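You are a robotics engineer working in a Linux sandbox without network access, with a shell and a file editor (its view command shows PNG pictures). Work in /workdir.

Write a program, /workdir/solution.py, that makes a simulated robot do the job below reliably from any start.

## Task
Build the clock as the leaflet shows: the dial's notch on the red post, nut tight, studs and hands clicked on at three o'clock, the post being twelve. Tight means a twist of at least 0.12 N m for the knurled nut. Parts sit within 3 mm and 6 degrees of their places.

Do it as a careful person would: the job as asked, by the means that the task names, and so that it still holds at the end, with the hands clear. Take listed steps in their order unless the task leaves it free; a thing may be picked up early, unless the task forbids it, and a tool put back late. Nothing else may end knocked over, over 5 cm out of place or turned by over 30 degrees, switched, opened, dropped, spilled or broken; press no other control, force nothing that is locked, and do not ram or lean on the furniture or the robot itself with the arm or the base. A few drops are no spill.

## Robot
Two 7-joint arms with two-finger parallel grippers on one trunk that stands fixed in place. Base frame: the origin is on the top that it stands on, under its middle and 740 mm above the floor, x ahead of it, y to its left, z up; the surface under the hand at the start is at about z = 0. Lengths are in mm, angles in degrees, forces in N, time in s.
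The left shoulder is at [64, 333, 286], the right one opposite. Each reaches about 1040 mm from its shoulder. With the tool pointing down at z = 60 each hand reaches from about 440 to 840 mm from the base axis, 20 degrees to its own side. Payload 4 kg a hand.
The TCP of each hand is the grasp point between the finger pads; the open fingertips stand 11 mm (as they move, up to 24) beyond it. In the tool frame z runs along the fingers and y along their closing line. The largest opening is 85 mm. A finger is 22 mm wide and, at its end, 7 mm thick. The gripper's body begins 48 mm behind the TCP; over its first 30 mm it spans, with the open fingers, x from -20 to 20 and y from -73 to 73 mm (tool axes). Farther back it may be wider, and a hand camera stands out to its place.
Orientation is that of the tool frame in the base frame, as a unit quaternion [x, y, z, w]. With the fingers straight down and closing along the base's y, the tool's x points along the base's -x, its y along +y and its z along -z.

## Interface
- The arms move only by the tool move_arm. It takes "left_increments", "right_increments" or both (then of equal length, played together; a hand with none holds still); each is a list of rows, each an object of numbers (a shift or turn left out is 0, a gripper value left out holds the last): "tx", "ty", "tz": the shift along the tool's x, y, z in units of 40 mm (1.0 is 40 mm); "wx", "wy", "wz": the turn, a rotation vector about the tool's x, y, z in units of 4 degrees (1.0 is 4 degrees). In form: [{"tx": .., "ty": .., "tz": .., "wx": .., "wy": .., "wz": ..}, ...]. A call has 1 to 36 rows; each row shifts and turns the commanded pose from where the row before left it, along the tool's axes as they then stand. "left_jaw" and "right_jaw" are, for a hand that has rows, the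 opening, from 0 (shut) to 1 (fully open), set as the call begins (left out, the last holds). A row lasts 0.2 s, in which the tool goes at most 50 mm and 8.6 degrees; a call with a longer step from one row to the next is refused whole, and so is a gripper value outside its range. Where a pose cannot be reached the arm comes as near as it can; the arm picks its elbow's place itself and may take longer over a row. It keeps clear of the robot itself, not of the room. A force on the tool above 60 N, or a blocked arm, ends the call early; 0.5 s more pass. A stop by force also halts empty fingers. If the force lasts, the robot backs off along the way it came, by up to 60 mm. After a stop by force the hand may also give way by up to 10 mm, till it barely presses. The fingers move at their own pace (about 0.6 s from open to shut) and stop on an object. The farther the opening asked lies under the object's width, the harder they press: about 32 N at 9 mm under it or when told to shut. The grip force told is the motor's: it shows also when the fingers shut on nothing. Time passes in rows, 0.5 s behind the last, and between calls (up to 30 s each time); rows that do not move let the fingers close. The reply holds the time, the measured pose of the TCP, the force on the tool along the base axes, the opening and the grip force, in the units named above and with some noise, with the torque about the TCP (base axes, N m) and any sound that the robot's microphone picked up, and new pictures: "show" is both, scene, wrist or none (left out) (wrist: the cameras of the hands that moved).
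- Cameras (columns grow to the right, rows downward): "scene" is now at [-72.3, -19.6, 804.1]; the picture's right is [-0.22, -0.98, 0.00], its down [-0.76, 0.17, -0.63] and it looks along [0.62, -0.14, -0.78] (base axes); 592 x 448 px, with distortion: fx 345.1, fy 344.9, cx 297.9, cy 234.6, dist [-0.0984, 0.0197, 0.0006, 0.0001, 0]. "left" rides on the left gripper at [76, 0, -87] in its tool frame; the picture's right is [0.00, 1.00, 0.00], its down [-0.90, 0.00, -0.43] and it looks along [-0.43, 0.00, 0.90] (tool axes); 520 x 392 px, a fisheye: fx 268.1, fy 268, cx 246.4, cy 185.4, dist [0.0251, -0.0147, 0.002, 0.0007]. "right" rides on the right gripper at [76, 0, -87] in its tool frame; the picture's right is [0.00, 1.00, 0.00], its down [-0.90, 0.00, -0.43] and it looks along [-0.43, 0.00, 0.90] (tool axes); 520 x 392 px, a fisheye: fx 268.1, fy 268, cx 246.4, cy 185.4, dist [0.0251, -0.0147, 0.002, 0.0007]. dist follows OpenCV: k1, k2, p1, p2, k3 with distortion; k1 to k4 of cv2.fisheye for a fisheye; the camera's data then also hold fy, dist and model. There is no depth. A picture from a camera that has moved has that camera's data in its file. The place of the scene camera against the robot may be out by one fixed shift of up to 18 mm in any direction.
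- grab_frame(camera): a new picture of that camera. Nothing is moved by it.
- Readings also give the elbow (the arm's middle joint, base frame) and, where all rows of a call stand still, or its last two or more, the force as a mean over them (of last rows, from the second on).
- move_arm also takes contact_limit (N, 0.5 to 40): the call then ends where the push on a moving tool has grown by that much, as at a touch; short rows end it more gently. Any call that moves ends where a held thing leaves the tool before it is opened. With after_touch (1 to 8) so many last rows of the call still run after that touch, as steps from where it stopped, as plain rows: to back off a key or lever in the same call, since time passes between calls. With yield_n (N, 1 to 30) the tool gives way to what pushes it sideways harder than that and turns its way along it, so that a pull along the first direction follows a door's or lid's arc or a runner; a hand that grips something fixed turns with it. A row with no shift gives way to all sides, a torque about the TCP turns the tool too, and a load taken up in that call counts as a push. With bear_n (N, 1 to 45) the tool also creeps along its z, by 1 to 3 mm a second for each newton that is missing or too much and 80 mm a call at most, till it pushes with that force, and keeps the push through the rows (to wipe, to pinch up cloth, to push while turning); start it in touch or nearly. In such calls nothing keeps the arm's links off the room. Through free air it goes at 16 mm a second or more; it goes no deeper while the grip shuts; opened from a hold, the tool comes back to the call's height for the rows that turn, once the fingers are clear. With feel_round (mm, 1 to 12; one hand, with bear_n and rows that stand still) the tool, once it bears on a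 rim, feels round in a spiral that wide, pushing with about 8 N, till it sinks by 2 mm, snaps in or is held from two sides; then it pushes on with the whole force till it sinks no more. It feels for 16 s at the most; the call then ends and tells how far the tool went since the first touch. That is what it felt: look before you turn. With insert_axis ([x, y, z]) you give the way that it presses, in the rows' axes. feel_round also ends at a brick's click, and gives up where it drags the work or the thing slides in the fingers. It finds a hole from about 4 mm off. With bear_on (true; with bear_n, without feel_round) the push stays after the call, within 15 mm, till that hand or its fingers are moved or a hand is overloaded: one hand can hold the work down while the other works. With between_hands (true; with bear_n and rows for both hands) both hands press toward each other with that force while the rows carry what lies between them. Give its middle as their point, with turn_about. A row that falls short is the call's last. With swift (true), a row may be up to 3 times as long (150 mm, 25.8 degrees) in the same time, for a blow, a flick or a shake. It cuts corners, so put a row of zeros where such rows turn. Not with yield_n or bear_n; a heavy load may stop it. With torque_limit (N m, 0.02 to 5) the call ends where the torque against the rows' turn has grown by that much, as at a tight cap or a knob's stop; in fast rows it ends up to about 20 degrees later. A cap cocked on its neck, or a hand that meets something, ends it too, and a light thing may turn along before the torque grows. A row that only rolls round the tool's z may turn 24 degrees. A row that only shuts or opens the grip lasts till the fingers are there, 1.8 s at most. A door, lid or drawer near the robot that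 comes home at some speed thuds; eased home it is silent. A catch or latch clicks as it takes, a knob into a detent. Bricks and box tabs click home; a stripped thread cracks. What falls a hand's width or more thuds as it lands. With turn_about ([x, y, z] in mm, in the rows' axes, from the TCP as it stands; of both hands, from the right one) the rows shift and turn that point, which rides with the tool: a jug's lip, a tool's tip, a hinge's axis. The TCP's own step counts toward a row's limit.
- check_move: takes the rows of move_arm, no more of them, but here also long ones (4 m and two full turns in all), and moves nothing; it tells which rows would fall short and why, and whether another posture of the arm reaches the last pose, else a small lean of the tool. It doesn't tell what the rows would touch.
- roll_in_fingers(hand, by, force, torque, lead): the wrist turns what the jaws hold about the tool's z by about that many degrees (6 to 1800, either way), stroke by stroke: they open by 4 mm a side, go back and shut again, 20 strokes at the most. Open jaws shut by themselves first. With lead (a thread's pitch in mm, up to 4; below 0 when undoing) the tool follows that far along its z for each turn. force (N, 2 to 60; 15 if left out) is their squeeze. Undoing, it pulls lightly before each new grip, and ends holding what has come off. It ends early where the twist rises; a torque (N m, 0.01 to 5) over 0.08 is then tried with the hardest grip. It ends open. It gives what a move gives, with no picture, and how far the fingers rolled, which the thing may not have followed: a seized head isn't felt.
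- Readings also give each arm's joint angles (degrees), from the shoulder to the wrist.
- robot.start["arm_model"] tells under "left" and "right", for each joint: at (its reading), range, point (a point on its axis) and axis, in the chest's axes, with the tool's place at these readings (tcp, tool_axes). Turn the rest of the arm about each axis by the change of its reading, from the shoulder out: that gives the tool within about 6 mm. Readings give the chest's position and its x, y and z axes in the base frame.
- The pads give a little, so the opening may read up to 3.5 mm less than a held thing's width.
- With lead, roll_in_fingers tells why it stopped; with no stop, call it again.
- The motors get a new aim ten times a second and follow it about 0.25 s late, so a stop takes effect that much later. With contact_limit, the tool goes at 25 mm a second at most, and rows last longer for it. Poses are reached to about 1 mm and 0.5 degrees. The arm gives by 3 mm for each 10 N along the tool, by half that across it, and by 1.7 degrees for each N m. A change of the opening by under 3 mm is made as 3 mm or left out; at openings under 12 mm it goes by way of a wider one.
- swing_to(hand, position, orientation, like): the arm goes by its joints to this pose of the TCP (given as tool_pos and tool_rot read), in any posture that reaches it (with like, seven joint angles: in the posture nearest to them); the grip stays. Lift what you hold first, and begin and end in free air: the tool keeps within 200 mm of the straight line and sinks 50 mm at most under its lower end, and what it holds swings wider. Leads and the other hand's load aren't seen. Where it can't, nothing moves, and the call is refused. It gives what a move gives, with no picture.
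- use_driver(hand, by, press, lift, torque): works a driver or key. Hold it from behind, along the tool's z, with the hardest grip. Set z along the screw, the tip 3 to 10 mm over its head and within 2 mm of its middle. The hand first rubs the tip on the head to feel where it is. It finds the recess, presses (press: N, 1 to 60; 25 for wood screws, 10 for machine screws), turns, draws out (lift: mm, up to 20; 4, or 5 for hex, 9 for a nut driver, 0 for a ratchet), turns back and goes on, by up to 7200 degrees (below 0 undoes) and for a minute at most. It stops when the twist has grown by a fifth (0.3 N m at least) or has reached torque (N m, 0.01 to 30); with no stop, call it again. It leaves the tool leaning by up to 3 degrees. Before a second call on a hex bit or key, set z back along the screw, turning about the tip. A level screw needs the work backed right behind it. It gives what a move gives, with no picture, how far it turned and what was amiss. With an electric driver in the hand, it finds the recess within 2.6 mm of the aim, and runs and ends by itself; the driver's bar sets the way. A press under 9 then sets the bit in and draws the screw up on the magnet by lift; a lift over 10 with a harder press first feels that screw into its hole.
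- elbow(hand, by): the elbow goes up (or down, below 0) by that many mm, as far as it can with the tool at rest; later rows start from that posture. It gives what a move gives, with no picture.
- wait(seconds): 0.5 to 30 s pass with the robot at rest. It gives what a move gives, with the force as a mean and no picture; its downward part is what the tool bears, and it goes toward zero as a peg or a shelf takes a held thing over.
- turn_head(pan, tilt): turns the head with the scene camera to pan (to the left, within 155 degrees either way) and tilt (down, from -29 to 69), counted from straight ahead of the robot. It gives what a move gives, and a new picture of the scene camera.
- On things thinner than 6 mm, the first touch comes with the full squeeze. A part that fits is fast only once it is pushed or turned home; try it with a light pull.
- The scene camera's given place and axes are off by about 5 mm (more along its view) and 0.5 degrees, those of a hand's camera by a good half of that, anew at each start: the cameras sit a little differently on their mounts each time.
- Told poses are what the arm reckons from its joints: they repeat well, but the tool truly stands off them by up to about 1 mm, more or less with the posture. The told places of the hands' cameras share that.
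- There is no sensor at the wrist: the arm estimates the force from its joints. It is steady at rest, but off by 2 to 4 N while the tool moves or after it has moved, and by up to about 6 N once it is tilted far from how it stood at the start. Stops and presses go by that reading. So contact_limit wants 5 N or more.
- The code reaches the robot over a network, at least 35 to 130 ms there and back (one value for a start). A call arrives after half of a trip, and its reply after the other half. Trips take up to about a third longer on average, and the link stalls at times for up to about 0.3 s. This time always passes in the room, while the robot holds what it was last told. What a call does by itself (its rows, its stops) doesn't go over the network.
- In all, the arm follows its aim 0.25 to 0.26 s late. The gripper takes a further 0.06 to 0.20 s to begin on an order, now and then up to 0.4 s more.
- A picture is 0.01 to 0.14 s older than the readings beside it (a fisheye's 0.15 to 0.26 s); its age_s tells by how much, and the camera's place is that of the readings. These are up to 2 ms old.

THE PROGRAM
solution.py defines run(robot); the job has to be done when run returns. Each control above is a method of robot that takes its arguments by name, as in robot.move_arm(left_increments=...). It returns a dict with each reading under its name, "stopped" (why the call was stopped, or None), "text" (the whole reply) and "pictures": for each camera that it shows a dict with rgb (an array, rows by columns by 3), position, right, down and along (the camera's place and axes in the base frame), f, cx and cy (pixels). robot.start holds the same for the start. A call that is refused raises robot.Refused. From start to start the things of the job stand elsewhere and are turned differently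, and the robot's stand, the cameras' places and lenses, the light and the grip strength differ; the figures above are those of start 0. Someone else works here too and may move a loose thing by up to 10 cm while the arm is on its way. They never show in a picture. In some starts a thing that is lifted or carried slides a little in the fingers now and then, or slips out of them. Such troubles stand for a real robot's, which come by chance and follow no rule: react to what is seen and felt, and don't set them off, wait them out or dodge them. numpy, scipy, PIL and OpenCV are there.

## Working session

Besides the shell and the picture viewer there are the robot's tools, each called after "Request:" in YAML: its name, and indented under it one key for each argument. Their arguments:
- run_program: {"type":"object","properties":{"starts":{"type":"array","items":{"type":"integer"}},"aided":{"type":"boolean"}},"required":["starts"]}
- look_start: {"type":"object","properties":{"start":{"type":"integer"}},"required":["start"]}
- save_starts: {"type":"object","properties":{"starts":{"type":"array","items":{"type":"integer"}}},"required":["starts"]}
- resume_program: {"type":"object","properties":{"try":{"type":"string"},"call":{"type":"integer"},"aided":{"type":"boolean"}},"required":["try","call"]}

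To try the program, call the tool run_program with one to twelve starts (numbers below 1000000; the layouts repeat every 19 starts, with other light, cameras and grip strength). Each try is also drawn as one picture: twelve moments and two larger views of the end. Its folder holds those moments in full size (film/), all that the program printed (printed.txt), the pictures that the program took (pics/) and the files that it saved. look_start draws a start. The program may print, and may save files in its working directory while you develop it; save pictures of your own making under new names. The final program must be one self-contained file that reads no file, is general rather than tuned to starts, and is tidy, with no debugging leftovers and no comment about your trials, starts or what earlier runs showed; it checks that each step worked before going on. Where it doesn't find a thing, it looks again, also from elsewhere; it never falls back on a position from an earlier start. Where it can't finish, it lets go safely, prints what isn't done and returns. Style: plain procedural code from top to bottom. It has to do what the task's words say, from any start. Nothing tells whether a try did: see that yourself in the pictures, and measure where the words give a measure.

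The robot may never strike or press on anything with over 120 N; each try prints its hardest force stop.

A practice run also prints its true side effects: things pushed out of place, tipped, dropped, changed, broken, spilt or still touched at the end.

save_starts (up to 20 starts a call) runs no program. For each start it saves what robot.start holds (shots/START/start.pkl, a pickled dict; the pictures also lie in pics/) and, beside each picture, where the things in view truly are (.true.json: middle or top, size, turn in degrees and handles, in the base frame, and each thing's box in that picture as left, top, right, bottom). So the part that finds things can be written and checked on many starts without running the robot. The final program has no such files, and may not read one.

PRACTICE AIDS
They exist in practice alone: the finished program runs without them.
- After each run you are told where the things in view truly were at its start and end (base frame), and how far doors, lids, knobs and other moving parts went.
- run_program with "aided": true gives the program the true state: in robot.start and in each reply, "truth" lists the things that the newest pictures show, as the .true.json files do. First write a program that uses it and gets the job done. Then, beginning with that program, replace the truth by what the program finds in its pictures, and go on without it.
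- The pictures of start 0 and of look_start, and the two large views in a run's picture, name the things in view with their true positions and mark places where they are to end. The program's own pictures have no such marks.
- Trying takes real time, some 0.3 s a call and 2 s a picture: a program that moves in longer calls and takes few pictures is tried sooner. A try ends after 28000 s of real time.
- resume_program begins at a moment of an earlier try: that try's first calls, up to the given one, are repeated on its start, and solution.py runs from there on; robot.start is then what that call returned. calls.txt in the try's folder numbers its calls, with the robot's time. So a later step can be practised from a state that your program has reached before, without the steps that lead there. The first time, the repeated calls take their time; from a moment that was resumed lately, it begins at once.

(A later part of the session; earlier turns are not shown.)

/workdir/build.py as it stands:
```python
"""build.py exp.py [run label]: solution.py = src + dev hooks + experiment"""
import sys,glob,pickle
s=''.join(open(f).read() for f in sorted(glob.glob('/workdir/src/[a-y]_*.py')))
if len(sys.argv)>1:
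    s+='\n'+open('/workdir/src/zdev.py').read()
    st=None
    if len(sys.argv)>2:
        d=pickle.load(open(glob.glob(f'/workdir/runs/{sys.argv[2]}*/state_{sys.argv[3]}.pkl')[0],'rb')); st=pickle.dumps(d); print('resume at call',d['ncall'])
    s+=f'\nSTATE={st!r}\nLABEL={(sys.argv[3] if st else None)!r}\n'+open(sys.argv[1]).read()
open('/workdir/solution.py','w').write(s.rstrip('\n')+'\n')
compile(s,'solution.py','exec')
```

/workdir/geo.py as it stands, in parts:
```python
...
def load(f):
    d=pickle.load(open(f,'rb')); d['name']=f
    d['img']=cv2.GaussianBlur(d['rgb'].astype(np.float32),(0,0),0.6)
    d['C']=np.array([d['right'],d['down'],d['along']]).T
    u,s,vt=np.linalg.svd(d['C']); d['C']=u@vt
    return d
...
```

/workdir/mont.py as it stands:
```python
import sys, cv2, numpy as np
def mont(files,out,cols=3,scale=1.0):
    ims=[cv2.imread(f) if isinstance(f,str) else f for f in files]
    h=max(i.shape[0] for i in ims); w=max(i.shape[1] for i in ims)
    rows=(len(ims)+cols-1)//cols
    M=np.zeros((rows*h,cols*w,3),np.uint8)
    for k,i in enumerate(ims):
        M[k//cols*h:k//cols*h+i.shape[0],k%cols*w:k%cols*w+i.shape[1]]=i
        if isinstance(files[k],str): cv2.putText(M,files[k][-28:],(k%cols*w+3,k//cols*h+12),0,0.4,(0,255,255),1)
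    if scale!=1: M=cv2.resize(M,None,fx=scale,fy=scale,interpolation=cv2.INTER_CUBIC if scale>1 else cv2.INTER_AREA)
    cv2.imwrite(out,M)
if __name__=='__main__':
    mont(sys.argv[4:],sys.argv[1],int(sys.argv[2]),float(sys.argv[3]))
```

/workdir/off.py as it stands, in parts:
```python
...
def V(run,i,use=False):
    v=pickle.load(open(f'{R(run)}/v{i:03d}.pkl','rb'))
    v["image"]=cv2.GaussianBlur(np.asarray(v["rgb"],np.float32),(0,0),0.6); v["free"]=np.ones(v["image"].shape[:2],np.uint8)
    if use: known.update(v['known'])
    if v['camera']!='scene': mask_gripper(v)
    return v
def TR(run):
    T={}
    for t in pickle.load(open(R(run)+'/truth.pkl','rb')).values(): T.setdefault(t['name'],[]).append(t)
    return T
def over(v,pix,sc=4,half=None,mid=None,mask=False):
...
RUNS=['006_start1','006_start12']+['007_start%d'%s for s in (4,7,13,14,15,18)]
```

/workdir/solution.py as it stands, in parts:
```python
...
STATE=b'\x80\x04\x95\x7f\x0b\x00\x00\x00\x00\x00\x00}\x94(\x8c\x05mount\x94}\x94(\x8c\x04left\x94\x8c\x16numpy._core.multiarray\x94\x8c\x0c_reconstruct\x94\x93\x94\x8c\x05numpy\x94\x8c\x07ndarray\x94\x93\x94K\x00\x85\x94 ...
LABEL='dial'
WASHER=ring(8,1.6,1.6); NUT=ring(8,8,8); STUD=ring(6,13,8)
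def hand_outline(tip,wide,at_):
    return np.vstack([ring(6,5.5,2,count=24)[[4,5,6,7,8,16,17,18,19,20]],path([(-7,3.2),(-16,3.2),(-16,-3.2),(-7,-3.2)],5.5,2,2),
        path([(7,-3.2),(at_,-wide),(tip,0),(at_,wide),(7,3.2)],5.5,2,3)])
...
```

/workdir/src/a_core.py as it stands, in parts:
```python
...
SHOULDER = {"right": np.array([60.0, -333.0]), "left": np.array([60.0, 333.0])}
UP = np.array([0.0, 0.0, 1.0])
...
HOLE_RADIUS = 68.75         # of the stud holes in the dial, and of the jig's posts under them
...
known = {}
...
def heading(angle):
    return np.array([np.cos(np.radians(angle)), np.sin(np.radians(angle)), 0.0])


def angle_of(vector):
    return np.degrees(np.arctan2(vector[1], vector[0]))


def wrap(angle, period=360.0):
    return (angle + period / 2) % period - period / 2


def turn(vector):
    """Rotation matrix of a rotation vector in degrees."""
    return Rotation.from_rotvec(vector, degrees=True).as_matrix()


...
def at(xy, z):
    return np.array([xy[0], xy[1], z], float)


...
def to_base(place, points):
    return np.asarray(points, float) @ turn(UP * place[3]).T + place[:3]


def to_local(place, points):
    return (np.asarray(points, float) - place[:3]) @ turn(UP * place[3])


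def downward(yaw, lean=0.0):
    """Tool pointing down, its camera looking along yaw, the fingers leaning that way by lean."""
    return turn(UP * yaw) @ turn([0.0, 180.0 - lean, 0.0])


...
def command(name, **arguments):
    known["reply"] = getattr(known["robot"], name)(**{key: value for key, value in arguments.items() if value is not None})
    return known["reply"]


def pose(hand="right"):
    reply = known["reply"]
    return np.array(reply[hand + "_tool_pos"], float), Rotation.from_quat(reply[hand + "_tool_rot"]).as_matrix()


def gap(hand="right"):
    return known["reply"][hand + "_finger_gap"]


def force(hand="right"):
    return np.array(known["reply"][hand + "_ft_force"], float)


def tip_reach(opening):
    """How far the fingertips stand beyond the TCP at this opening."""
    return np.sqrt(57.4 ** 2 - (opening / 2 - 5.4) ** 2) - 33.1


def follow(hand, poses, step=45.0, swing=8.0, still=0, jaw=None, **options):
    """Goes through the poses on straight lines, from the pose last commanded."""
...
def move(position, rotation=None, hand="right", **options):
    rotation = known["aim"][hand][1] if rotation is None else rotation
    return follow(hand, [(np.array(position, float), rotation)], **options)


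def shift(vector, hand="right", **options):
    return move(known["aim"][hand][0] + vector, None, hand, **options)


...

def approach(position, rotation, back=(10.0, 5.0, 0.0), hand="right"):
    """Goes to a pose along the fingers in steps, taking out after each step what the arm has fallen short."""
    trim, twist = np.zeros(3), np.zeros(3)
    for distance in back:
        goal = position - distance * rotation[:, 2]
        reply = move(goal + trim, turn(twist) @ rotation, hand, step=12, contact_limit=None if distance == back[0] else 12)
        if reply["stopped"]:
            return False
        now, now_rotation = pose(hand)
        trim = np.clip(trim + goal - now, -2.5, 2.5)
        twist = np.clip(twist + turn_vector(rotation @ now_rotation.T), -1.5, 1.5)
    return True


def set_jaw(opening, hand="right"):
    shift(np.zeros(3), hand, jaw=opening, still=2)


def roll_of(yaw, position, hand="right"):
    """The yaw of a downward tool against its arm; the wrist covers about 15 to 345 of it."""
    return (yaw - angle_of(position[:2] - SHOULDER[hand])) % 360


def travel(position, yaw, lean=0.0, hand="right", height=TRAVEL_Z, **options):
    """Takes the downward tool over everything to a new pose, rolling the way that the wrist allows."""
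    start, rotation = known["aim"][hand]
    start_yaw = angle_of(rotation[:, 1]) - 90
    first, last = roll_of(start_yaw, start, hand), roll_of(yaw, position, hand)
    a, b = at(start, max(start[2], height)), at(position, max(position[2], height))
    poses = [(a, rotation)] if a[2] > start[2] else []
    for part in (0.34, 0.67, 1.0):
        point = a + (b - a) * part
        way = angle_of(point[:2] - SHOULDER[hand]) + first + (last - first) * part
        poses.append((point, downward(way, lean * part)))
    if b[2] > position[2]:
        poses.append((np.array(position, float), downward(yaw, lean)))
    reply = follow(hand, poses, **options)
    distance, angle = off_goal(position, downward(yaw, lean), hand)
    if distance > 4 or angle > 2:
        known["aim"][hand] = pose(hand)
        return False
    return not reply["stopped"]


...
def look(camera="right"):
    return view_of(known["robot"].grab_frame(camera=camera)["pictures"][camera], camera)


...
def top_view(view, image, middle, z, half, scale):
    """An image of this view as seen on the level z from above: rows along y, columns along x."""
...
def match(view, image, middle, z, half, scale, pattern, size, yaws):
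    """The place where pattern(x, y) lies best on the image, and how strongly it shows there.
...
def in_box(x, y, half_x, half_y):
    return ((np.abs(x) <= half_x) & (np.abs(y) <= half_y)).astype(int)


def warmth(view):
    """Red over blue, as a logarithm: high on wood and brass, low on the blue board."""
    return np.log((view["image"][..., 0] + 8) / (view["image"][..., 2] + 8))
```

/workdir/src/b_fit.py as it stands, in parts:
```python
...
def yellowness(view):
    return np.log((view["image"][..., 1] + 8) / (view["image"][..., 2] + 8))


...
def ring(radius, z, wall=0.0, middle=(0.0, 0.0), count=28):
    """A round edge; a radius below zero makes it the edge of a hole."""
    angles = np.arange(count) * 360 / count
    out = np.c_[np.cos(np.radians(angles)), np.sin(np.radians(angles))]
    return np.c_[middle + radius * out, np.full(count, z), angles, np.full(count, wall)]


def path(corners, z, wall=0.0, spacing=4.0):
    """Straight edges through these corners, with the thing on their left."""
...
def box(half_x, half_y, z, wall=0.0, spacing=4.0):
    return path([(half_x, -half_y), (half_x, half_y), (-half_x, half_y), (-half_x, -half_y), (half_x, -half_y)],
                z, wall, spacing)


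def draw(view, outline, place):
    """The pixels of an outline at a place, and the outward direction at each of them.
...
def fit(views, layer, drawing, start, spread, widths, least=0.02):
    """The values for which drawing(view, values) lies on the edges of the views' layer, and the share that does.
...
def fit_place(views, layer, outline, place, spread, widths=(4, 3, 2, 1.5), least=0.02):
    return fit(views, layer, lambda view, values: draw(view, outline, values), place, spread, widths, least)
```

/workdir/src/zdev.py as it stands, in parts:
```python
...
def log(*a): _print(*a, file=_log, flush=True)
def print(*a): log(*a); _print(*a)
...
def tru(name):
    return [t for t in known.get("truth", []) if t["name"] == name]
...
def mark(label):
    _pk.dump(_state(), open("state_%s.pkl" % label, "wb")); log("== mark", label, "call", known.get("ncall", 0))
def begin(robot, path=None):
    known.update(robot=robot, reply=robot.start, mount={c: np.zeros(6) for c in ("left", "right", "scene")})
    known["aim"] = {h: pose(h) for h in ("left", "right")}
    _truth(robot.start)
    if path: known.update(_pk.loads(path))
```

View /workdir/v/m.png

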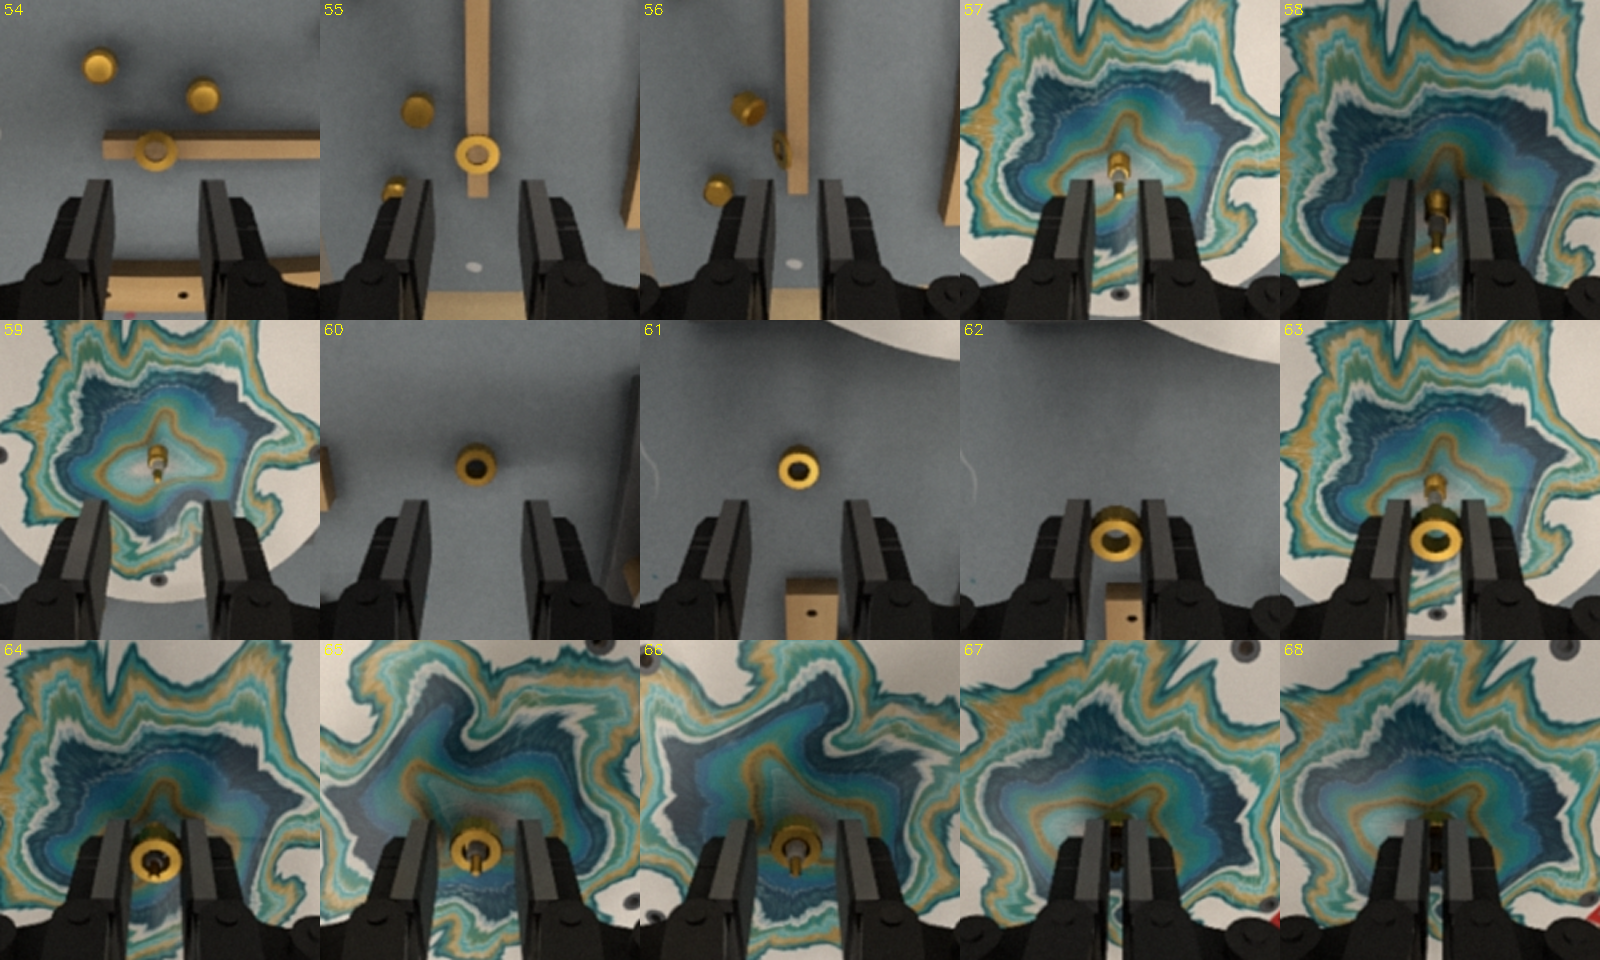

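```bash
cd /workdir && cat > t4.py <<'E'
from off import *
M=pickle.load(open('mounts.pkl','rb'))
def yl2(v):
    im=v['image']; return (im[...,0]+im[...,1]-2*im[...,2])/(im.sum(2)+30)
def yl3(v):
    im=v['image']; return (im[...,0]-im[...,2])/(im.sum(2)+30)*2
def blue(v): return -np.sqrt(v['image'][...,2]/255)*2
res={}
for run in RUNS:
    known['mount']['right']=M[run]; T=TR(run)
    for k,t in enumerate(T['hour stud']):
        vs=[V(run,14+2*k),V(run,15+2*k)]
        if t['tilt']==90: continue
        z0=t['foot_top_z'][0]+(5 if t['tilt']==0 else 0)
        line=f"{run[4:]:8} {t['tilt']:3} {z0:3}"
        for name,l in (('y',yellowness),('y2',yl2),('y3',yl3),('blue',blue)):
            x,q=fit(vs,l,lambda v,x:draw(v,ring(x[4],8,7.5),x[:4]),[*t['centre'][:2],z0,0,5.8],[5,5,3,0,1],(6,4,3,2))
            res.setdefault(name,[]).append([x[2]-z0,x[4],q,*x[:2]])
            line+=f" | {x[2]-z0:5.2f} r{x[4]:.2f} q{q:.2f}"
        print(line)
for n,r in res.items():
    r=np.array(r); print(n,r[:,:3].mean(0),r[:,:3].std(0),(r[:,3:]-np.array(res['y2'])[:,3:]).std(0))
E
python t4.py | tail -24
```

```text
start7     0 18.0 |  0.12 r5.49 q1.00 | -0.03 r5.63 q1.00 | -0.00 r5.66 q1.00 |  0.08 r5.81 q1.00
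start7     0 11.0 |  0.92 r5.32 q1.00 |  0.71 r5.53 q1.00 |  0.72 r5.55 q1.00 |  0.95 r5.85 q1.00
start7     0 11.0 |  0.21 r5.45 q0.77 |  0.06 r5.62 q0.79 |  0.10 r5.62 q0.79 |  0.35 r5.94 q0.73
start7     0 11.0 |  0.63 r5.35 q0.98 |  0.41 r5.54 q1.00 |  0.43 r5.55 q1.00 |  0.63 r5.90 q0.98
start13    0 11.0 | -0.54 r5.50 q0.89 | -0.58 r5.62 q0.93 | -0.55 r5.62 q0.88 | -0.42 r5.92 q0.98
start13    0 18.0 | -0.93 r5.58 q1.00 | -1.08 r5.70 q1.00 | -1.07 r5.72 q1.00 | -1.00 r5.88 q1.00
start13    0 11.0 | -0.35 r5.51 q0.84 | -0.45 r5.64 q0.89 | -0.47 r5.65 q0.88 | -0.17 r5.90 q0.96
start13    0 5.0 | -0.41 r5.57 q0.98 | -0.71 r5.74 q0.96 | -0.70 r5.76 q0.96 | -0.48 r5.89 q0.98
start14    0 11.0 | -0.12 r5.28 q0.96 | -0.29 r5.46 q0.96 | -0.31 r5.46 q0.95 | -0.15 r5.85 q1.00
start14    0 11.0 | -0.46 r5.45 q0.96 | -0.63 r5.61 q0.95 | -0.75 r5.67 q0.98 | -0.50 r5.97 q0.98
start14    0 11.0 | -0.28 r5.39 q0.95 | -0.39 r5.53 q0.95 | -0.38 r5.53 q0.91 | -0.15 r5.86 q1.00
start14    0 11.0 | -0.64 r5.36 q1.00 | -0.69 r5.53 q0.98 | -0.64 r5.52 q0.98 | -0.62 r5.86 q1.00
start15    0 11.0 |  0.46 r5.38 q1.00 |  0.35 r5.56 q1.00 |  0.37 r5.56 q1.00 |  0.39 r5.85 q1.00
start15    0 11.0 | -0.14 r5.42 q0.98 | -0.28 r5.59 q0.98 | -0.25 r5.59 q0.98 | -0.14 r5.87 q1.00
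start15    0 11.0 |  0.71 r5.45 q0.95 |  0.43 r5.66 q0.98 |  0.46 r5.66 q0.98 |  0.62 r5.91 q0.89
start15    0 11.0 |  0.86 r5.33 q0.91 |  0.67 r5.52 q1.00 |  0.70 r5.52 q1.00 |  0.81 r5.86 q0.93
start18    0 11.0 |  1.87 r5.33 q0.79 |  1.65 r5.52 q0.80 |  1.66 r5.52 q0.79 |  1.87 r5.78 q0.82
start18    0 11.0 |  2.03 r5.53 q0.70 |  1.95 r5.63 q0.73 |  1.95 r5.63 q0.73 |  2.08 r5.90 q0.71
start18    0 11.0 |  1.41 r5.36 q1.00 |  1.26 r5.54 q1.00 |  1.27 r5.55 q1.00 |  1.31 r5.82 q1.00
start18    0 5.0 |  2.08 r5.52 q0.98 |  1.88 r5.66 q0.98 |  1.87 r5.68 q0.98 |  2.09 r5.82 q1.00
y [0.48 5.43 0.93] [0.86 0.11 0.08] [0.03 0.03]
y2 [0.37 5.6  0.95] [0.89 0.1  0.07] [0. 0.]
y3 [0.39 5.6  0.94] [0.89 0.11 0.07] [0.01 0.01]
blue [-0.12  5.57  0.91] [1.39 0.79 0.15] [0.13 0.49]
```

```bash
cd /workdir && python - <<'E'
s=open('/workdir/src/b_fit.py').read()
s=s.replace('''    return np.log((view["image"][..., 1] + 8) / (view["image"][..., 2] + 8))''','''    return view["image"] @ [1, 1, -2] / (view["image"].sum(2) + 30)''')
open('/workdir/src/b_fit.py','w').write(s)
E
cat > t5.py <<'E'
from off import *
M=pickle.load(open('mounts.pkl','rb'))
def hand_outline(tip,wide,at_):
    return np.vstack([ring(6,5.5,2,count=24)[[4,5,6,7,8,16,17,18,19,20]],path([(-7,3.2),(-16,3.2),(-16,-3.2),(-7,-3.2)],5.5,2,2),
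        path([(7,-3.2),(at_,-wide),(tip,0),(at_,wide),(7,3.2)],5.5,2,3)])
ims=[]
for run in RUNS:
    known['mount']['right']=M[run]; T=TR(run)
    vs=[V(run,7),V(run,8)]
    p,s=match(vs[1],np.clip(warmth(vs[1]),-.3,.5),vs[1]['tool'][0],18,150,2,lambda x,y:2*in_box(x,y,64,11)-in_box(x,y,74,21),80,np.arange(124,146,2))
    p[2]=0
    x,q=fit(vs,red_light,lambda v,x:draw(v,box(x[4],x[5],18),x[:4]),[*p,65.5,12],[5,5,3,3,2,1],(5,4,3,2,1.5))
    b=T.get('clock work board'); 
    loc=lambda c:to_local(x[:4],np.array(c))[:2]
    y,q2=fit(vs,red_light,lambda v,x:draw(v,box(x[4],x[5],16),x[:4]),[*to_base(x[:4],[4,-75,0]),x[3],44,4],[5,5,0,0,2,1],(5,4,3,2,1.5))
    h,q3=fit_place(vs,darkness,hand_outline(45,5.5,24),[*to_base(x[:4],[-76,78,18]),x[3]],[5,5,0,3])
    m,q4=fit_place(vs,darkness,hand_outline(64,4.2,35),[*to_base(x[:4],[-76,133,18]),x[3]],[5,5,0,3])
    print(run[4:],round(s,2),x[2:],round(q,2),'board',loc(b[0]['centre']) if b else '','bar',loc(y[:3]),y[4:],'hour',loc(h[:3]),round(q3,2),'min',loc(m[:3]),round(q4,2),'dial',loc(T['poured dial'][0]['centre']))
    if len(ims)<2:
        for i,o,pp in ((22,hand_outline(45,5.5,24),h),(23,hand_outline(64,4.2,35),m)):
            v=V(run,i); pp,q=fit_place([v],darkness,o,pp,[3,3,0,3]); ims.append(over(v,draw(v,o,pp)[0],6,70))
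mont(ims,'v/m.png',2)
E
python t5.py
```

```text
Traceback (most recent call last):
  File "/workdir/t5.py", line 12, in <module>
    x,q=fit(vs,red_light,lambda v,x:draw(v,box(x[4],x[5],18),x[:4]),[*p,65.5,12],[5,5,3,3,2,1],(5,4,3,2,1.5))
        ~~~^^^^^^^^^^^^^^^^^^^^^^^^^^^^^^^^^^^^^^^^^^^^^^^^^^^^^^^^^^^^^^^^^^^^^^^^^^^^^^^^^^^^^^^^^^^^^^^^^^
  File "/workdir/src/b_fit.py", line 87, in fit
    change = np.concatenate([drawing(view, moved)[0] for view in views]) - pixels
             ~~~~~~~~~~~~~~~~~~~~~~~~~~~~~~~~~~~~~~~~~~~~~~~~~~~~~~~~~~~~^~~~~~~~
ValueError: operands could not be broadcast together with shapes (156,2) (152,2) 
```

View /workdir/v/m.png

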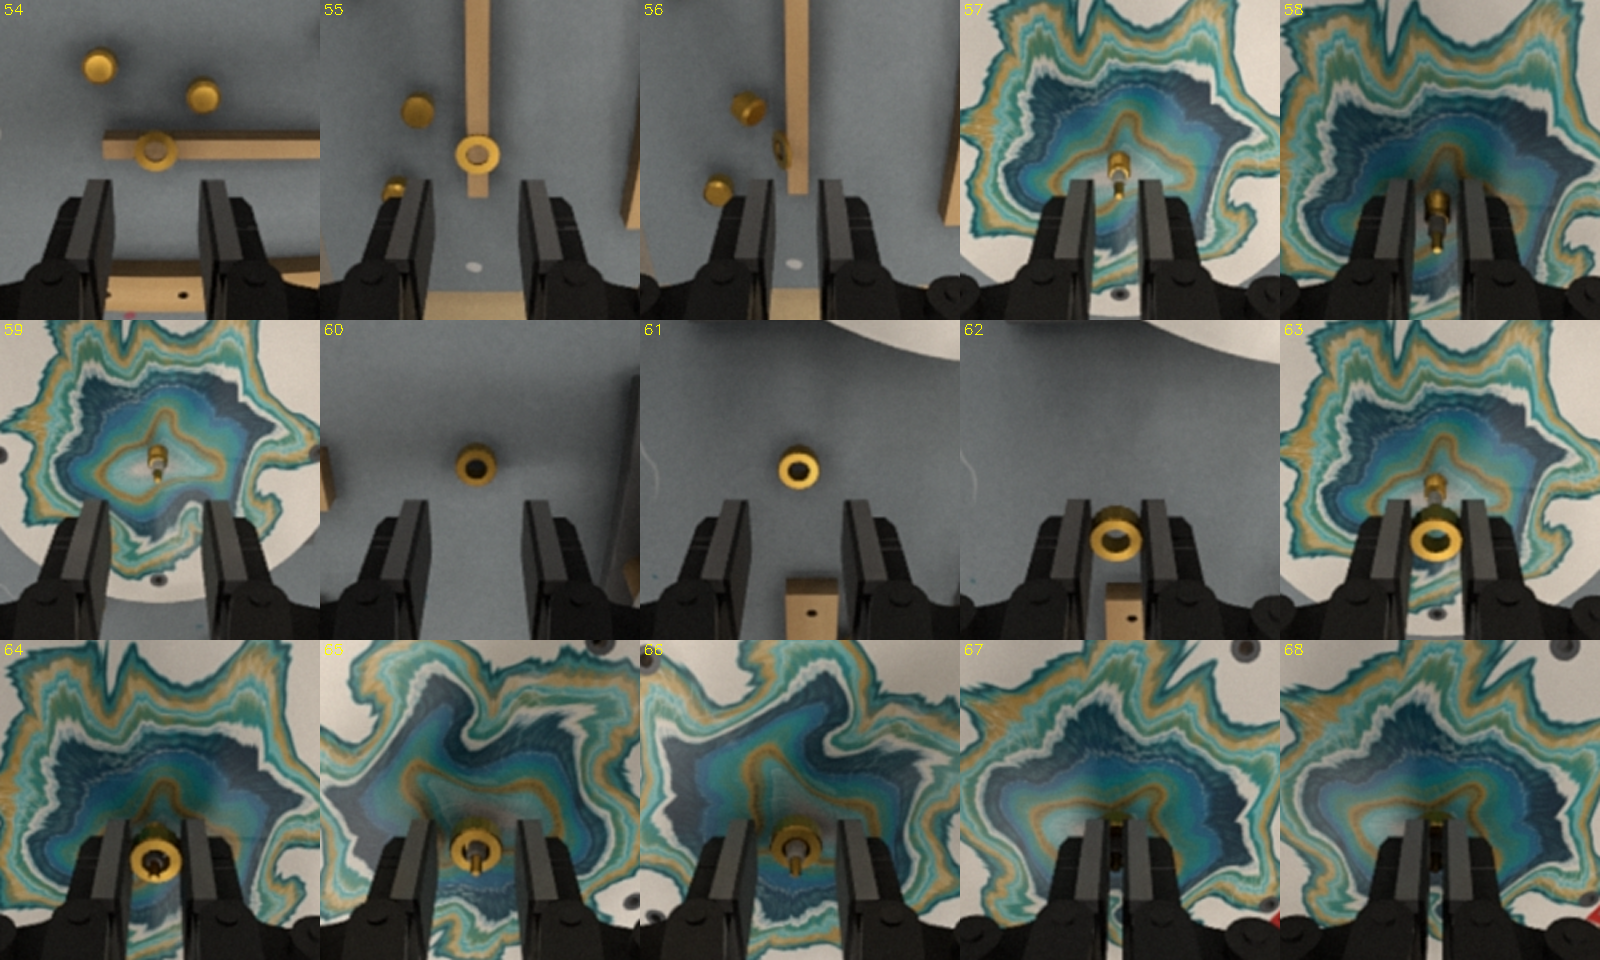

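```bash
cd /workdir && sed -i 's/box(x\[4\],x\[5\],18)/box(65.5,12,18)*[x[4]\/65.5,x[5]\/12,1,1,1]/; s/box(x\[4\],x\[5\],16)/box(44,4,16)*[x[4]\/44,x[5]\/4,1,1,1]/' t5.py && python t5.py && python -c "
import cv2;i=cv2.imread('v/m.png');cv2.imwrite('v/m.png',cv2.resize(i,None,fx=.7,fy=.7,interpolation=cv2.INTER_AREA))"
```

```text
start1 0.43 [ -1.1  134.83  66.05  11.98] 1.0 board [-264.9   16.5] bar [  4.92 -74.96] [44.93  4.06] hour [-74.41  77.62] 0.86 min [-74.47 132.36] 0.9 dial [-490.53   37.76]
start12 0.38 [ -0.19 134.97  65.86  11.9 ] 1.0 board  bar [  5.   -74.72] [44.74  3.96] hour [-74.15  77.56] 0.83 min [-74.4  132.22] 0.9 dial [-488.87   38.75]
start4 0.46 [ -0.8  135.01  65.95  11.96] 1.0 board [-265.38   17.11] bar [  4.96 -74.97] [44.87  3.97] hour [-74.52  77.73] 0.93 min [-74.74 132.46] 0.81 dial [-490.24   39.79]
start7 0.4 [ -0.09 134.23  65.71  11.87] 1.0 board [-265.85   17.3 ] bar [  4.99 -74.67] [44.84  3.99] hour [-74.33  77.49] 0.88 min [-74.58 132.07] 0.93 dial [-490.33   40.44]
start13 0.47 [ -0.94 135.05  65.88  11.89] 1.0 board [-264.08   17.73] bar [  5.03 -74.88] [44.84  3.97] hour [-74.54  77.77] 0.93 min [-74.55 132.46] 0.83 dial [-489.63   39.84]
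start14 0.45 [ -1.23 135.27  66.04  11.96] 1.0 board [-265.68   18.78] bar [  4.97 -75.14] [44.93  3.93] hour [-74.46  78.  ] 0.86 min [-74.45 132.85] 0.89 dial [-490.43   42.46]
start15 0.37 [ -0.45 134.83  65.83  11.94] 1.0 board  bar [  4.99 -74.81] [44.77  3.95] hour [-74.41  77.79] 0.89 min [-74.48 132.44] 0.89 dial [-489.68   37.28]
start18 0.38 [  2.   134.99  65.43  11.83] 1.0 board [-266.26   14.9 ] bar [  4.79 -74.33] [44.46  3.91] hour [-73.95  77.21] 0.91 min [-74.01 131.64] 0.81 dial [-490.42   36.78]
```

```bash
cd /workdir && python - <<'E'
s=open('/workdir/src/a_core.py').read()
a=s.index('def approach('); b=s.index('def set_jaw(')
s=s[:a]+'''def approach(position, rotation, lifts=(14.0, 7.0, 0.0), limit=8):
    """Comes down to a pose in steps, taking out after each what the arm is off. False where it touches on the way."""
    trim = np.zeros(3)
    for number, lift in enumerate(lifts):
        goal = position + lift * UP
        step = 30 if number == 0 else 2.5
        if move(goal + trim, rotation, step=step, contact_limit=limit if number else None)["stopped"]:
            return False
        trim = np.clip(trim + 0.7 * (goal - pose()[0]) / (1 + 0.4 * number), -2, 2)
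    return True


'''+s[b:]
s=s.replace('''def travel(''','''def spin(angle, **options):
    """Turns the downward tool about the upright through its fingers."""
    position, rotation = known["aim"]["right"]
    follow("right", [(position, turn(UP * angle * part) @ rotation) for part in (0.34, 0.67, 1.0)], swing=22, **options)


def travel(''')
open('/workdir/src/a_core.py','w').write(s)
E
cat > src/d_parts.py <<'E'
# ---------------------------------------------------------------- the parts

def hand_shape(tip, widest, half_width):
    """The outline of a clock hand that points along x from its hub."""
    return np.vstack([ring(6, 5.5, 2, count=24)[[4, 5, 6, 7, 8, 16, 17, 18, 19, 20]],
                      path([(-7, 3.2), (-16, 3.2), (-16, -3.2), (-7, -3.2)], 5.5, 2, 2),
                      path([(7, -3.2), (widest, -half_width), (tip, 0), (widest, half_width), (7, 3.2)], 5.5, 2, 3)])


# Each part's place is the middle of its underside (a stud's: of its head). turns: the angle by which its looks repeat.
PARTS = {
    "movement": dict(outline=box(27.8, 27.8, 15.6, 15.2), layer=darkness, width=56, height=16, turns=90),
    "rubber washer": dict(outline=ring(10.8, 2.5, 2.5), layer=darkness, width=22, height=2.5, turns=0),
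    "brass washer": dict(outline=ring(7.8, 1.6, 1.6), layer=yellowness, width=16, height=1.6, turns=0),
    "nut": dict(outline=ring(7.3, 8, 7.5), layer=yellowness, width=15, height=8, turns=0),
    "stud": dict(outline=ring(5.6, 8, 7.5), layer=yellowness, width=12, height=8, turns=0),
    "hour hand": dict(outline=hand_shape(45, 24, 5.5), layer=darkness, width=12, height=5.5, turns=360),
    "minute hand": dict(outline=hand_shape(64, 35, 4.2), layer=darkness, width=12, height=5.5, turns=360),
}

# What is fixed on the board, in the board's axes: middle, half sizes and top.
RACK, BAR = (265, -17, 66, 12, 18), (270, -92, 45, 4, 16)
HAND_RESTS = [(204, 61, 31, 7, 24), (214, 116, 41, 7, 24)]
PEDESTAL = (-225, 22, 36)


def look_twice(point, z, jaw=85):
    """Two views of a point from opposite sides."""
    yaw = tool_yaw()
    bearing = angle_of(point[:2] - SHOULDER["right"])
    roll = np.clip(roll_of(yaw, known["aim"]["right"][0]), 30, 330)
    roll = min(roll, 150) if roll < 180 else max(roll, 210)
    travel(at(point, z), bearing + roll, still=2, jaw=jaw)
    views = [look()]
    spin(180 if roll < 180 else -180, still=2)
    return views + [look()]


def tool_yaw():
    return angle_of(known["aim"]["right"][1][:, 1]) - 90


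def measure(name, views, guess):
    """A part's place as two views show it, and the share of its outline that they show there."""
    part = PARTS[name]
    free = 8 if part["turns"] else 0
    place, _ = fit_place(views, part["layer"], part["outline"], guess, [5, 5, 2, free], (8, 5, 3))
    return fit_place(views, part["layer"], part["outline"], place, [3, 3, 4, free], (3, 2, 2))


def slab(place, x, y, half_x, half_y, z, spacing=2.0):
    """Points that cover the top of a block."""
    xs, ys = (np.linspace(-half, half, int(2 * half / spacing) + 2) for half in (half_x, half_y))
    return to_base(place, [(x + a, y + b, z) for a in xs for b in ys])


def brass_around(views, place, own_radius):
    """Points on the brass things round a place: where no view that sees the point shows anything else."""
    brass, sighted = True, False
    for view in views:
        top, seen, points = top_view(view, yellowness(view) - board_yellow(view), place, place[2] + 3, 50, 1.0)
        brass, sighted = brass & ((top > 0.55) | ~seen), sighted | seen
    solid = cv2.morphologyEx((brass & sighted).astype(np.uint8), cv2.MORPH_OPEN, np.ones((4, 4), np.uint8))
    points = points[cv2.dilate(solid, np.ones((3, 3), np.uint8)) > 0]
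    points[:, 2] = known["board"][2] + np.where(on_fixture(points, RACK), 26, 19)
    return points[np.hypot(*(points - place[:3]).T[:2]) > own_radius + 2]


def board_yellow(view):
    return np.percentile(yellowness(view)[view["free"] > 0], 15)


def on_fixture(points, fixture, margin=0.0):
    x, y = to_local(known["board"], points).T[:2]
    return in_box(x - fixture[0], y - fixture[1], fixture[2] + margin, fixture[3] + margin) > 0


def clearance(points, position, rotation, inner, opening):
    """The least distance of these points from the gripper, its fingers anywhere between two openings."""
    x, y, z = ((points - position) @ rotation).T
    back, half = tip_reach(inner) - z, opening / 2
    half_x = np.interp(back, [20, 37, 48, 85, 100, 115], [11, 14, 20, 20, 38, 48])
    half_y = np.interp(back, [10, 18, 37, 48, 85, 100, 115], [half + 7.5, half + 14, half + 19, half + 33, 64 + half / 5, 64, 50])
    between = np.minimum(inner / 2 - np.abs(y), 68 - back)
    return float(np.min(np.max([np.abs(x) - half_x, np.abs(y) - half_y, between, -back], 0), initial=50))


def choose_grasp(name, place, obstacles, tips, yaws, slides=(0, -3, 3, -5, 5, -7, 7), spares=(10, 7, 5)):
    """The freest way to take a part with the fingertips at a height: (room, yaw, TCP, opening)."""
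    width, options = PARTS[name]["width"], []
    obstacles = obstacles[np.hypot(*(obstacles - place[:3]).T[:2]) < 110]
    for yaw in yaws:
        if not 25 < roll_of(yaw, place) < 335:
            continue
        for slide in slides:
            for spare in spares:
                position = at(place, tips + tip_reach(width)) + slide * heading(yaw)
                room = clearance(obstacles, position, downward(yaw), width, width + spare)
                merit = min(room, 4) - 0.2 * abs(slide) - 0.3 * (spares[0] - spare) - 0.002 * abs(wrap(yaw - tool_yaw()))
                options.append((merit, room, yaw, position, width + spare))
    return max(options, key=lambda option: option[0])[1:]


E
cat > e7.py <<'E'
def show(n): print(n,[(t['centre'],t['yaw'],t['tilt'],t['foot_top_z']) for t in tru(n)])
def said(): print({k:x for k,x in known['reply'].items() if not k.startswith(("left", "right", "chest", "head")) and k not in ("text", "pictures", "truth")})
def fixtures(): return np.vstack([slab(known['board'],*f) for f in [RACK,BAR]+HAND_RESTS])
def take(name,guess,depth,yaws=None,squeeze=9,obst=True,rest=False):
    views=look_twice(guess,85); p,q=measure(name,views,guess); w=PARTS[name]['width']
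    ob=np.vstack([fixtures(),brass_around(views,p,w/2)]) if obst else np.zeros((0,3))
    if rest: ob=ob[ob[:,2]>p[2]+1]
    room,yaw,pos,op=choose_grasp(name,p,ob,p[2]+depth,np.arange(0,360,10) if yaws is None else yaws(p))
    print(name,p,q,'grasp',room,yaw,pos,op)
    spin(roll_of(yaw,p)-roll_of(tool_yaw(),p),jaw=op); R=downward(yaw)
    ok=approach(pos,R,(16,9,2 if rest else 0))
    if rest: shift(-UP*4,step=1,contact_limit=5)
    t,Q=pose(); held=(p[:3]-t)@Q; held[1]=0
    if rest: shift(np.zeros(3),jaw=w-squeeze,still=5,bear_n=3)
    else: set_jaw(max(w-squeeze,0))
    shift(UP*30,step=10,still=2); look()
    print('held',ok,held,gap(),known['reply']['right_grip_force']); return held,p[3]-yaw
def run(robot):
    begin(robot,STATE)
    J=known['jig']; S=known['shaft']
    vs=look_twice(to_base(known['board'],[270,-10,0]),170)
    p,s=match(vs[1],np.clip(warmth(vs[1]),-.3,.5),vs[1]['tool'][0],18,150,2,lambda x,y:2*in_box(x,y,64,11)-in_box(x,y,74,21),80,np.arange(124,146,2))
    p,q=fit_place(vs,red_light,box(66,12,0),p,[5,5,3,3],(5,4,3,2,1.5)); B=known['board']=np.r_[to_base(p,[-265,17,-18]),p[3]]; print(B)
    T={n:tru(n) for n in ('brass washer','knurled nut','hour stud','hour hand','minute hand')}; known['T']=T
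    held,_=take('brass washer',np.r_[T['brass washer'][0]['centre'][:2],16,0],0,lambda p:B[3]+np.array([90,270]),3,rest=True)
    yaw=tool_yaw(); R=downward(yaw); goal=at(S,61)-R@held
    travel(goal+UP*30,yaw,still=2); look()
    print(approach(goal+UP*2,R,(26,18,12,0),6),'seat',pose()[0]-goal); look()
    set_jaw(28); shift(UP*30,still=2); look(); show('brass washer'); mark('washer')
    held,_=take('nut',np.r_[T['knurled nut'][0]['centre'][:2],6,0],1.5)
    yaw=tool_yaw(); R=downward(yaw); goal=at(S,62.5)-R@held
    travel(goal+UP*30,yaw,still=2); look()
    print(approach(goal+UP*2,R,(26,18,12,0),5),'seat',pose()[0]-goal); look(); show('knurled nut')
    set_jaw(24); look(); show('knurled nut'); mark('nuton')
    for i in range(5):
        z=tru('knurled nut')[0]['foot_top_z'][0]
        move(at(S,max(z-1.5,62.5)+24.2),R if i==0 else None)
        r=command('roll_in_fingers',hand='right',by=1800,force=20,torque=0.17,lead=0.75); said(); known['aim']['right']=pose(); look(); show('knurled nut')
        if r['stopped'] or r['strokes']<5: break
    set_jaw(28); shift(UP*50,still=2); look(); mark('nut')
    for k in range(2):
        held,_=take('stud',np.r_[T['hour stud'][k]['centre'][:2],11,0],1.5)
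        way=J[3]+90*k; hole=at(S,60.5)+HOLE_RADIUS*heading(way); yaw=way if 25<roll_of(way,hole)<335 else way+180; R=downward(yaw); goal=hole-R@held
        travel(goal+UP*20,yaw,still=2); look()
        print(approach(goal,R,(14,8,0),6),'seat',pose()[0]-goal); look(); said()
        if k==0:
            for lim in (10,16,24): r=shift(-UP*10,step=1,contact_limit=lim); said(); print(pose()[0]-goal,force())
        else:
            r=shift(np.zeros(3),still=3,bear_n=20,feel_round=3); said(); print(pose()[0]-goal,force()); known['aim']['right']=pose()
        look(); set_jaw(24); shift(UP*30,still=2); look(); show('hour stud')
    mark('studs')
    for n,z,way in (('hour hand',72.5,J[3]-90),('minute hand',78.5,J[3])):
        held,dy=take(n,np.r_[to_base(B,[190,61 if n[0]=='h' else 116,18]),B[3]],1.2,lambda p:[p[3],p[3]+180],obst=False)
        yaw=way-dy; R=downward(yaw); goal=at(S,z)-R@held
        print(travel(goal+UP*25,yaw,still=2)); look()
        print(approach(goal,R,(20,14,0),6),'seat',pose()[0]-goal); look(); said()
        r=shift(np.zeros(3),still=3,bear_n=15,feel_round=3); said(); print(pose()[0]-goal,force()); known['aim']['right']=pose()
        look(); set_jaw(24); shift(UP*30,still=2); look(); show(n); mark(n[:4])
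E
python build.py e7.py 011 dial
```

```text
resume at call 112
```

Request:
resume_program:
  try: "011_start0"
  call: 112
  aided: true

```text
start 0: the program ran to its end; ended at 557 s after 149 calls; force stops 0; side effects: none; picture: runs/013_start0/film.png
truly, at the start (base frame, mm): clock jig middle [583.0, -328.0, 38.0], turned 134.0 degrees; clock movement middle [527.0, -117.0, 30.0], turned -41.0 degrees; rubber washer middle [498.0, -69.0, 17.0], turned 134.0 degrees; poured dial middle [744.0, -485.0, 39.0], turned 99.0 degrees; brass washer middle [464.0, -33.0, 17.0], turned 134.0 degrees; knurled nut middle [523.0, -193.0, 10.0], turned 104.0 degrees; hour stud middle [431.0, -137.0, 13.0], turned -152.0 degrees; hour stud middle [543.0, -53.0, 13.0], turned 35.0 degrees; hour stud middle [491.0, -30.0, 13.0], turned 170.0 degrees; hour stud middle [474.0, 3.0, 13.0], turned 62.0 degrees; hour hand middle [417.0, -204.0, 21.0], turned 134.0 degrees; minute hand middle [371.0, -236.0, 21.0], turned 44.0 degrees; leaflet middle [471.0, -609.0, 133.0], turned 138.0 degrees; clock work board middle [603.0, -309.0, 18.0], turned 134.0 degrees
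truly, at the end (base frame, mm): clock jig middle [583.0, -328.0, 38.0], turned 134.0 degrees; clock movement middle [588.0, -324.0, 60.0], turned -46.0 degrees; poured dial middle [588.0, -324.0, 58.0], turned 135.0 degrees; brass washer middle [464.0, -34.0, 17.0], turned 136.0 degrees; knurled nut middle [588.0, -324.0, 65.0], turned -90.0 degrees; hour stud middle [539.0, -372.0, 64.0], turned -141.0 degrees; hour stud middle [636.0, -373.0, 62.0], turned -91.0 degrees; hour stud middle [491.0, -30.0, 13.0], turned 170.0 degrees; hour stud middle [474.0, 4.0, 13.0], turned 62.0 degrees; hour hand middle [577.0, -314.0, 76.0], turned 135.0 degrees; minute hand middle [571.0, -341.0, 80.0], turned 135.0 degrees; clock work board middle [603.0, -308.0, 18.0], turned 134.0 degrees; leaflet middle [471.0, -609.0, 133.0], turned 138.0 degrees
-0.3  0.9]
{'stopped': None, 't': 444.7}
[1.64 0.45 4.69] [-3.6  0.9 19.7]
hour stud [([539.0, -373.0, 64.0], -141.0, 0, [57.0, 70.0])]
stud [543.57 -54.03  11.26   0.  ] 0.9285714285714286 grasp 13.457291055208515 80 [543.57 -54.03  37.05] 22
held True [ 0.03  0.   25.64] 12.0 28.0
False seat [0.53 0.25 5.66]
{'stopped': "stopped in row 4 (right hand): the force on the tool changed by as much as was asked; the commanded pose now lies on the row's line, as far along as the tool got", 't': 473.8, 'stopped in row 4 (right hand)': "the force on the tool changed by as much as was asked; the commanded pose now lies on the row's line, as far along as the tool got"}
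{'stopped': 'stopped in row 4 (right hand): it sank and bears again, or is held from two sides; the commanded pose is now the measured one', 't': 481.1, 'the right tool went since the first touch': [-1.6, 2.9, -6.2], 'heard': 'snap', 'stopped in row 4 (right hand)': 'it sank and bears again, or is held from two sides; the commanded pose is now the measured one'}
[-0.97  3.05 -0.44] [ 0.6 -0.8  2.6]
hour stud [([539.0, -372.0, 64.0], -141.0, 0, [57.0, 70.0]), ([636.0, -372.0, 62.0], -91.0, 0, [56.0, 69.0])]
hour hand [ 427.89 -215.21   17.46  134.15] 0.9 grasp 50.0 134.1455997022887 [ 427.89 -215.21   42.95] 22
held True [-0.01  0.   25.64] 12.0 27.9
True
True seat [0.15 0.12 0.16]
{'stopped': None, 't': 504.3}
{'stopped': 'stopped in row 4 (right hand): it sank and bears again, or is held from two sides; the commanded pose is now the measured one', 't': 511.4, 'the right tool went since the first touch': [-2.1, -0.5, 0.0], 'stopped in row 4 (right hand)': 'it sank and bears again, or is held from two sides; the commanded pose is now the measured one'}
[-1.95 -0.48 -0.34] [2.3 0.5 1. ]
hour hand [([576.0, -314.0, 76.0], 135.0, 0, [73.0, 78.0])]
minute hand [ 387.54 -252.73   14.32  134.25] 0.8070175438596491 grasp 50.0 314.2524622127413 [ 387.54 -252.73   39.82] 22
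held True [ 0.58  0.   25.58] 12.0 28.2
True
True seat [0.44 0.21 1.72]
{'stopped': None, 't': 540.5}
{'stopped': 'stopped in row 4 (right hand): it sank and bears again, or is held from two sides; the commanded pose is now the measured one', 't': 554.5, 'the right tool went since the first touch': [-1.6, -0.5, -3.4], 'stopped in row 4 (right hand)': 'it sank and bears again, or is held from two sides; the commanded pose is now the measured one'}
[-1.06 -0.49 -1.48] [0.2 0.3 2.8]
minute hand [([571.0, -341.0, 80.0], 135.0, 5, [74.0, 87.0])]
```

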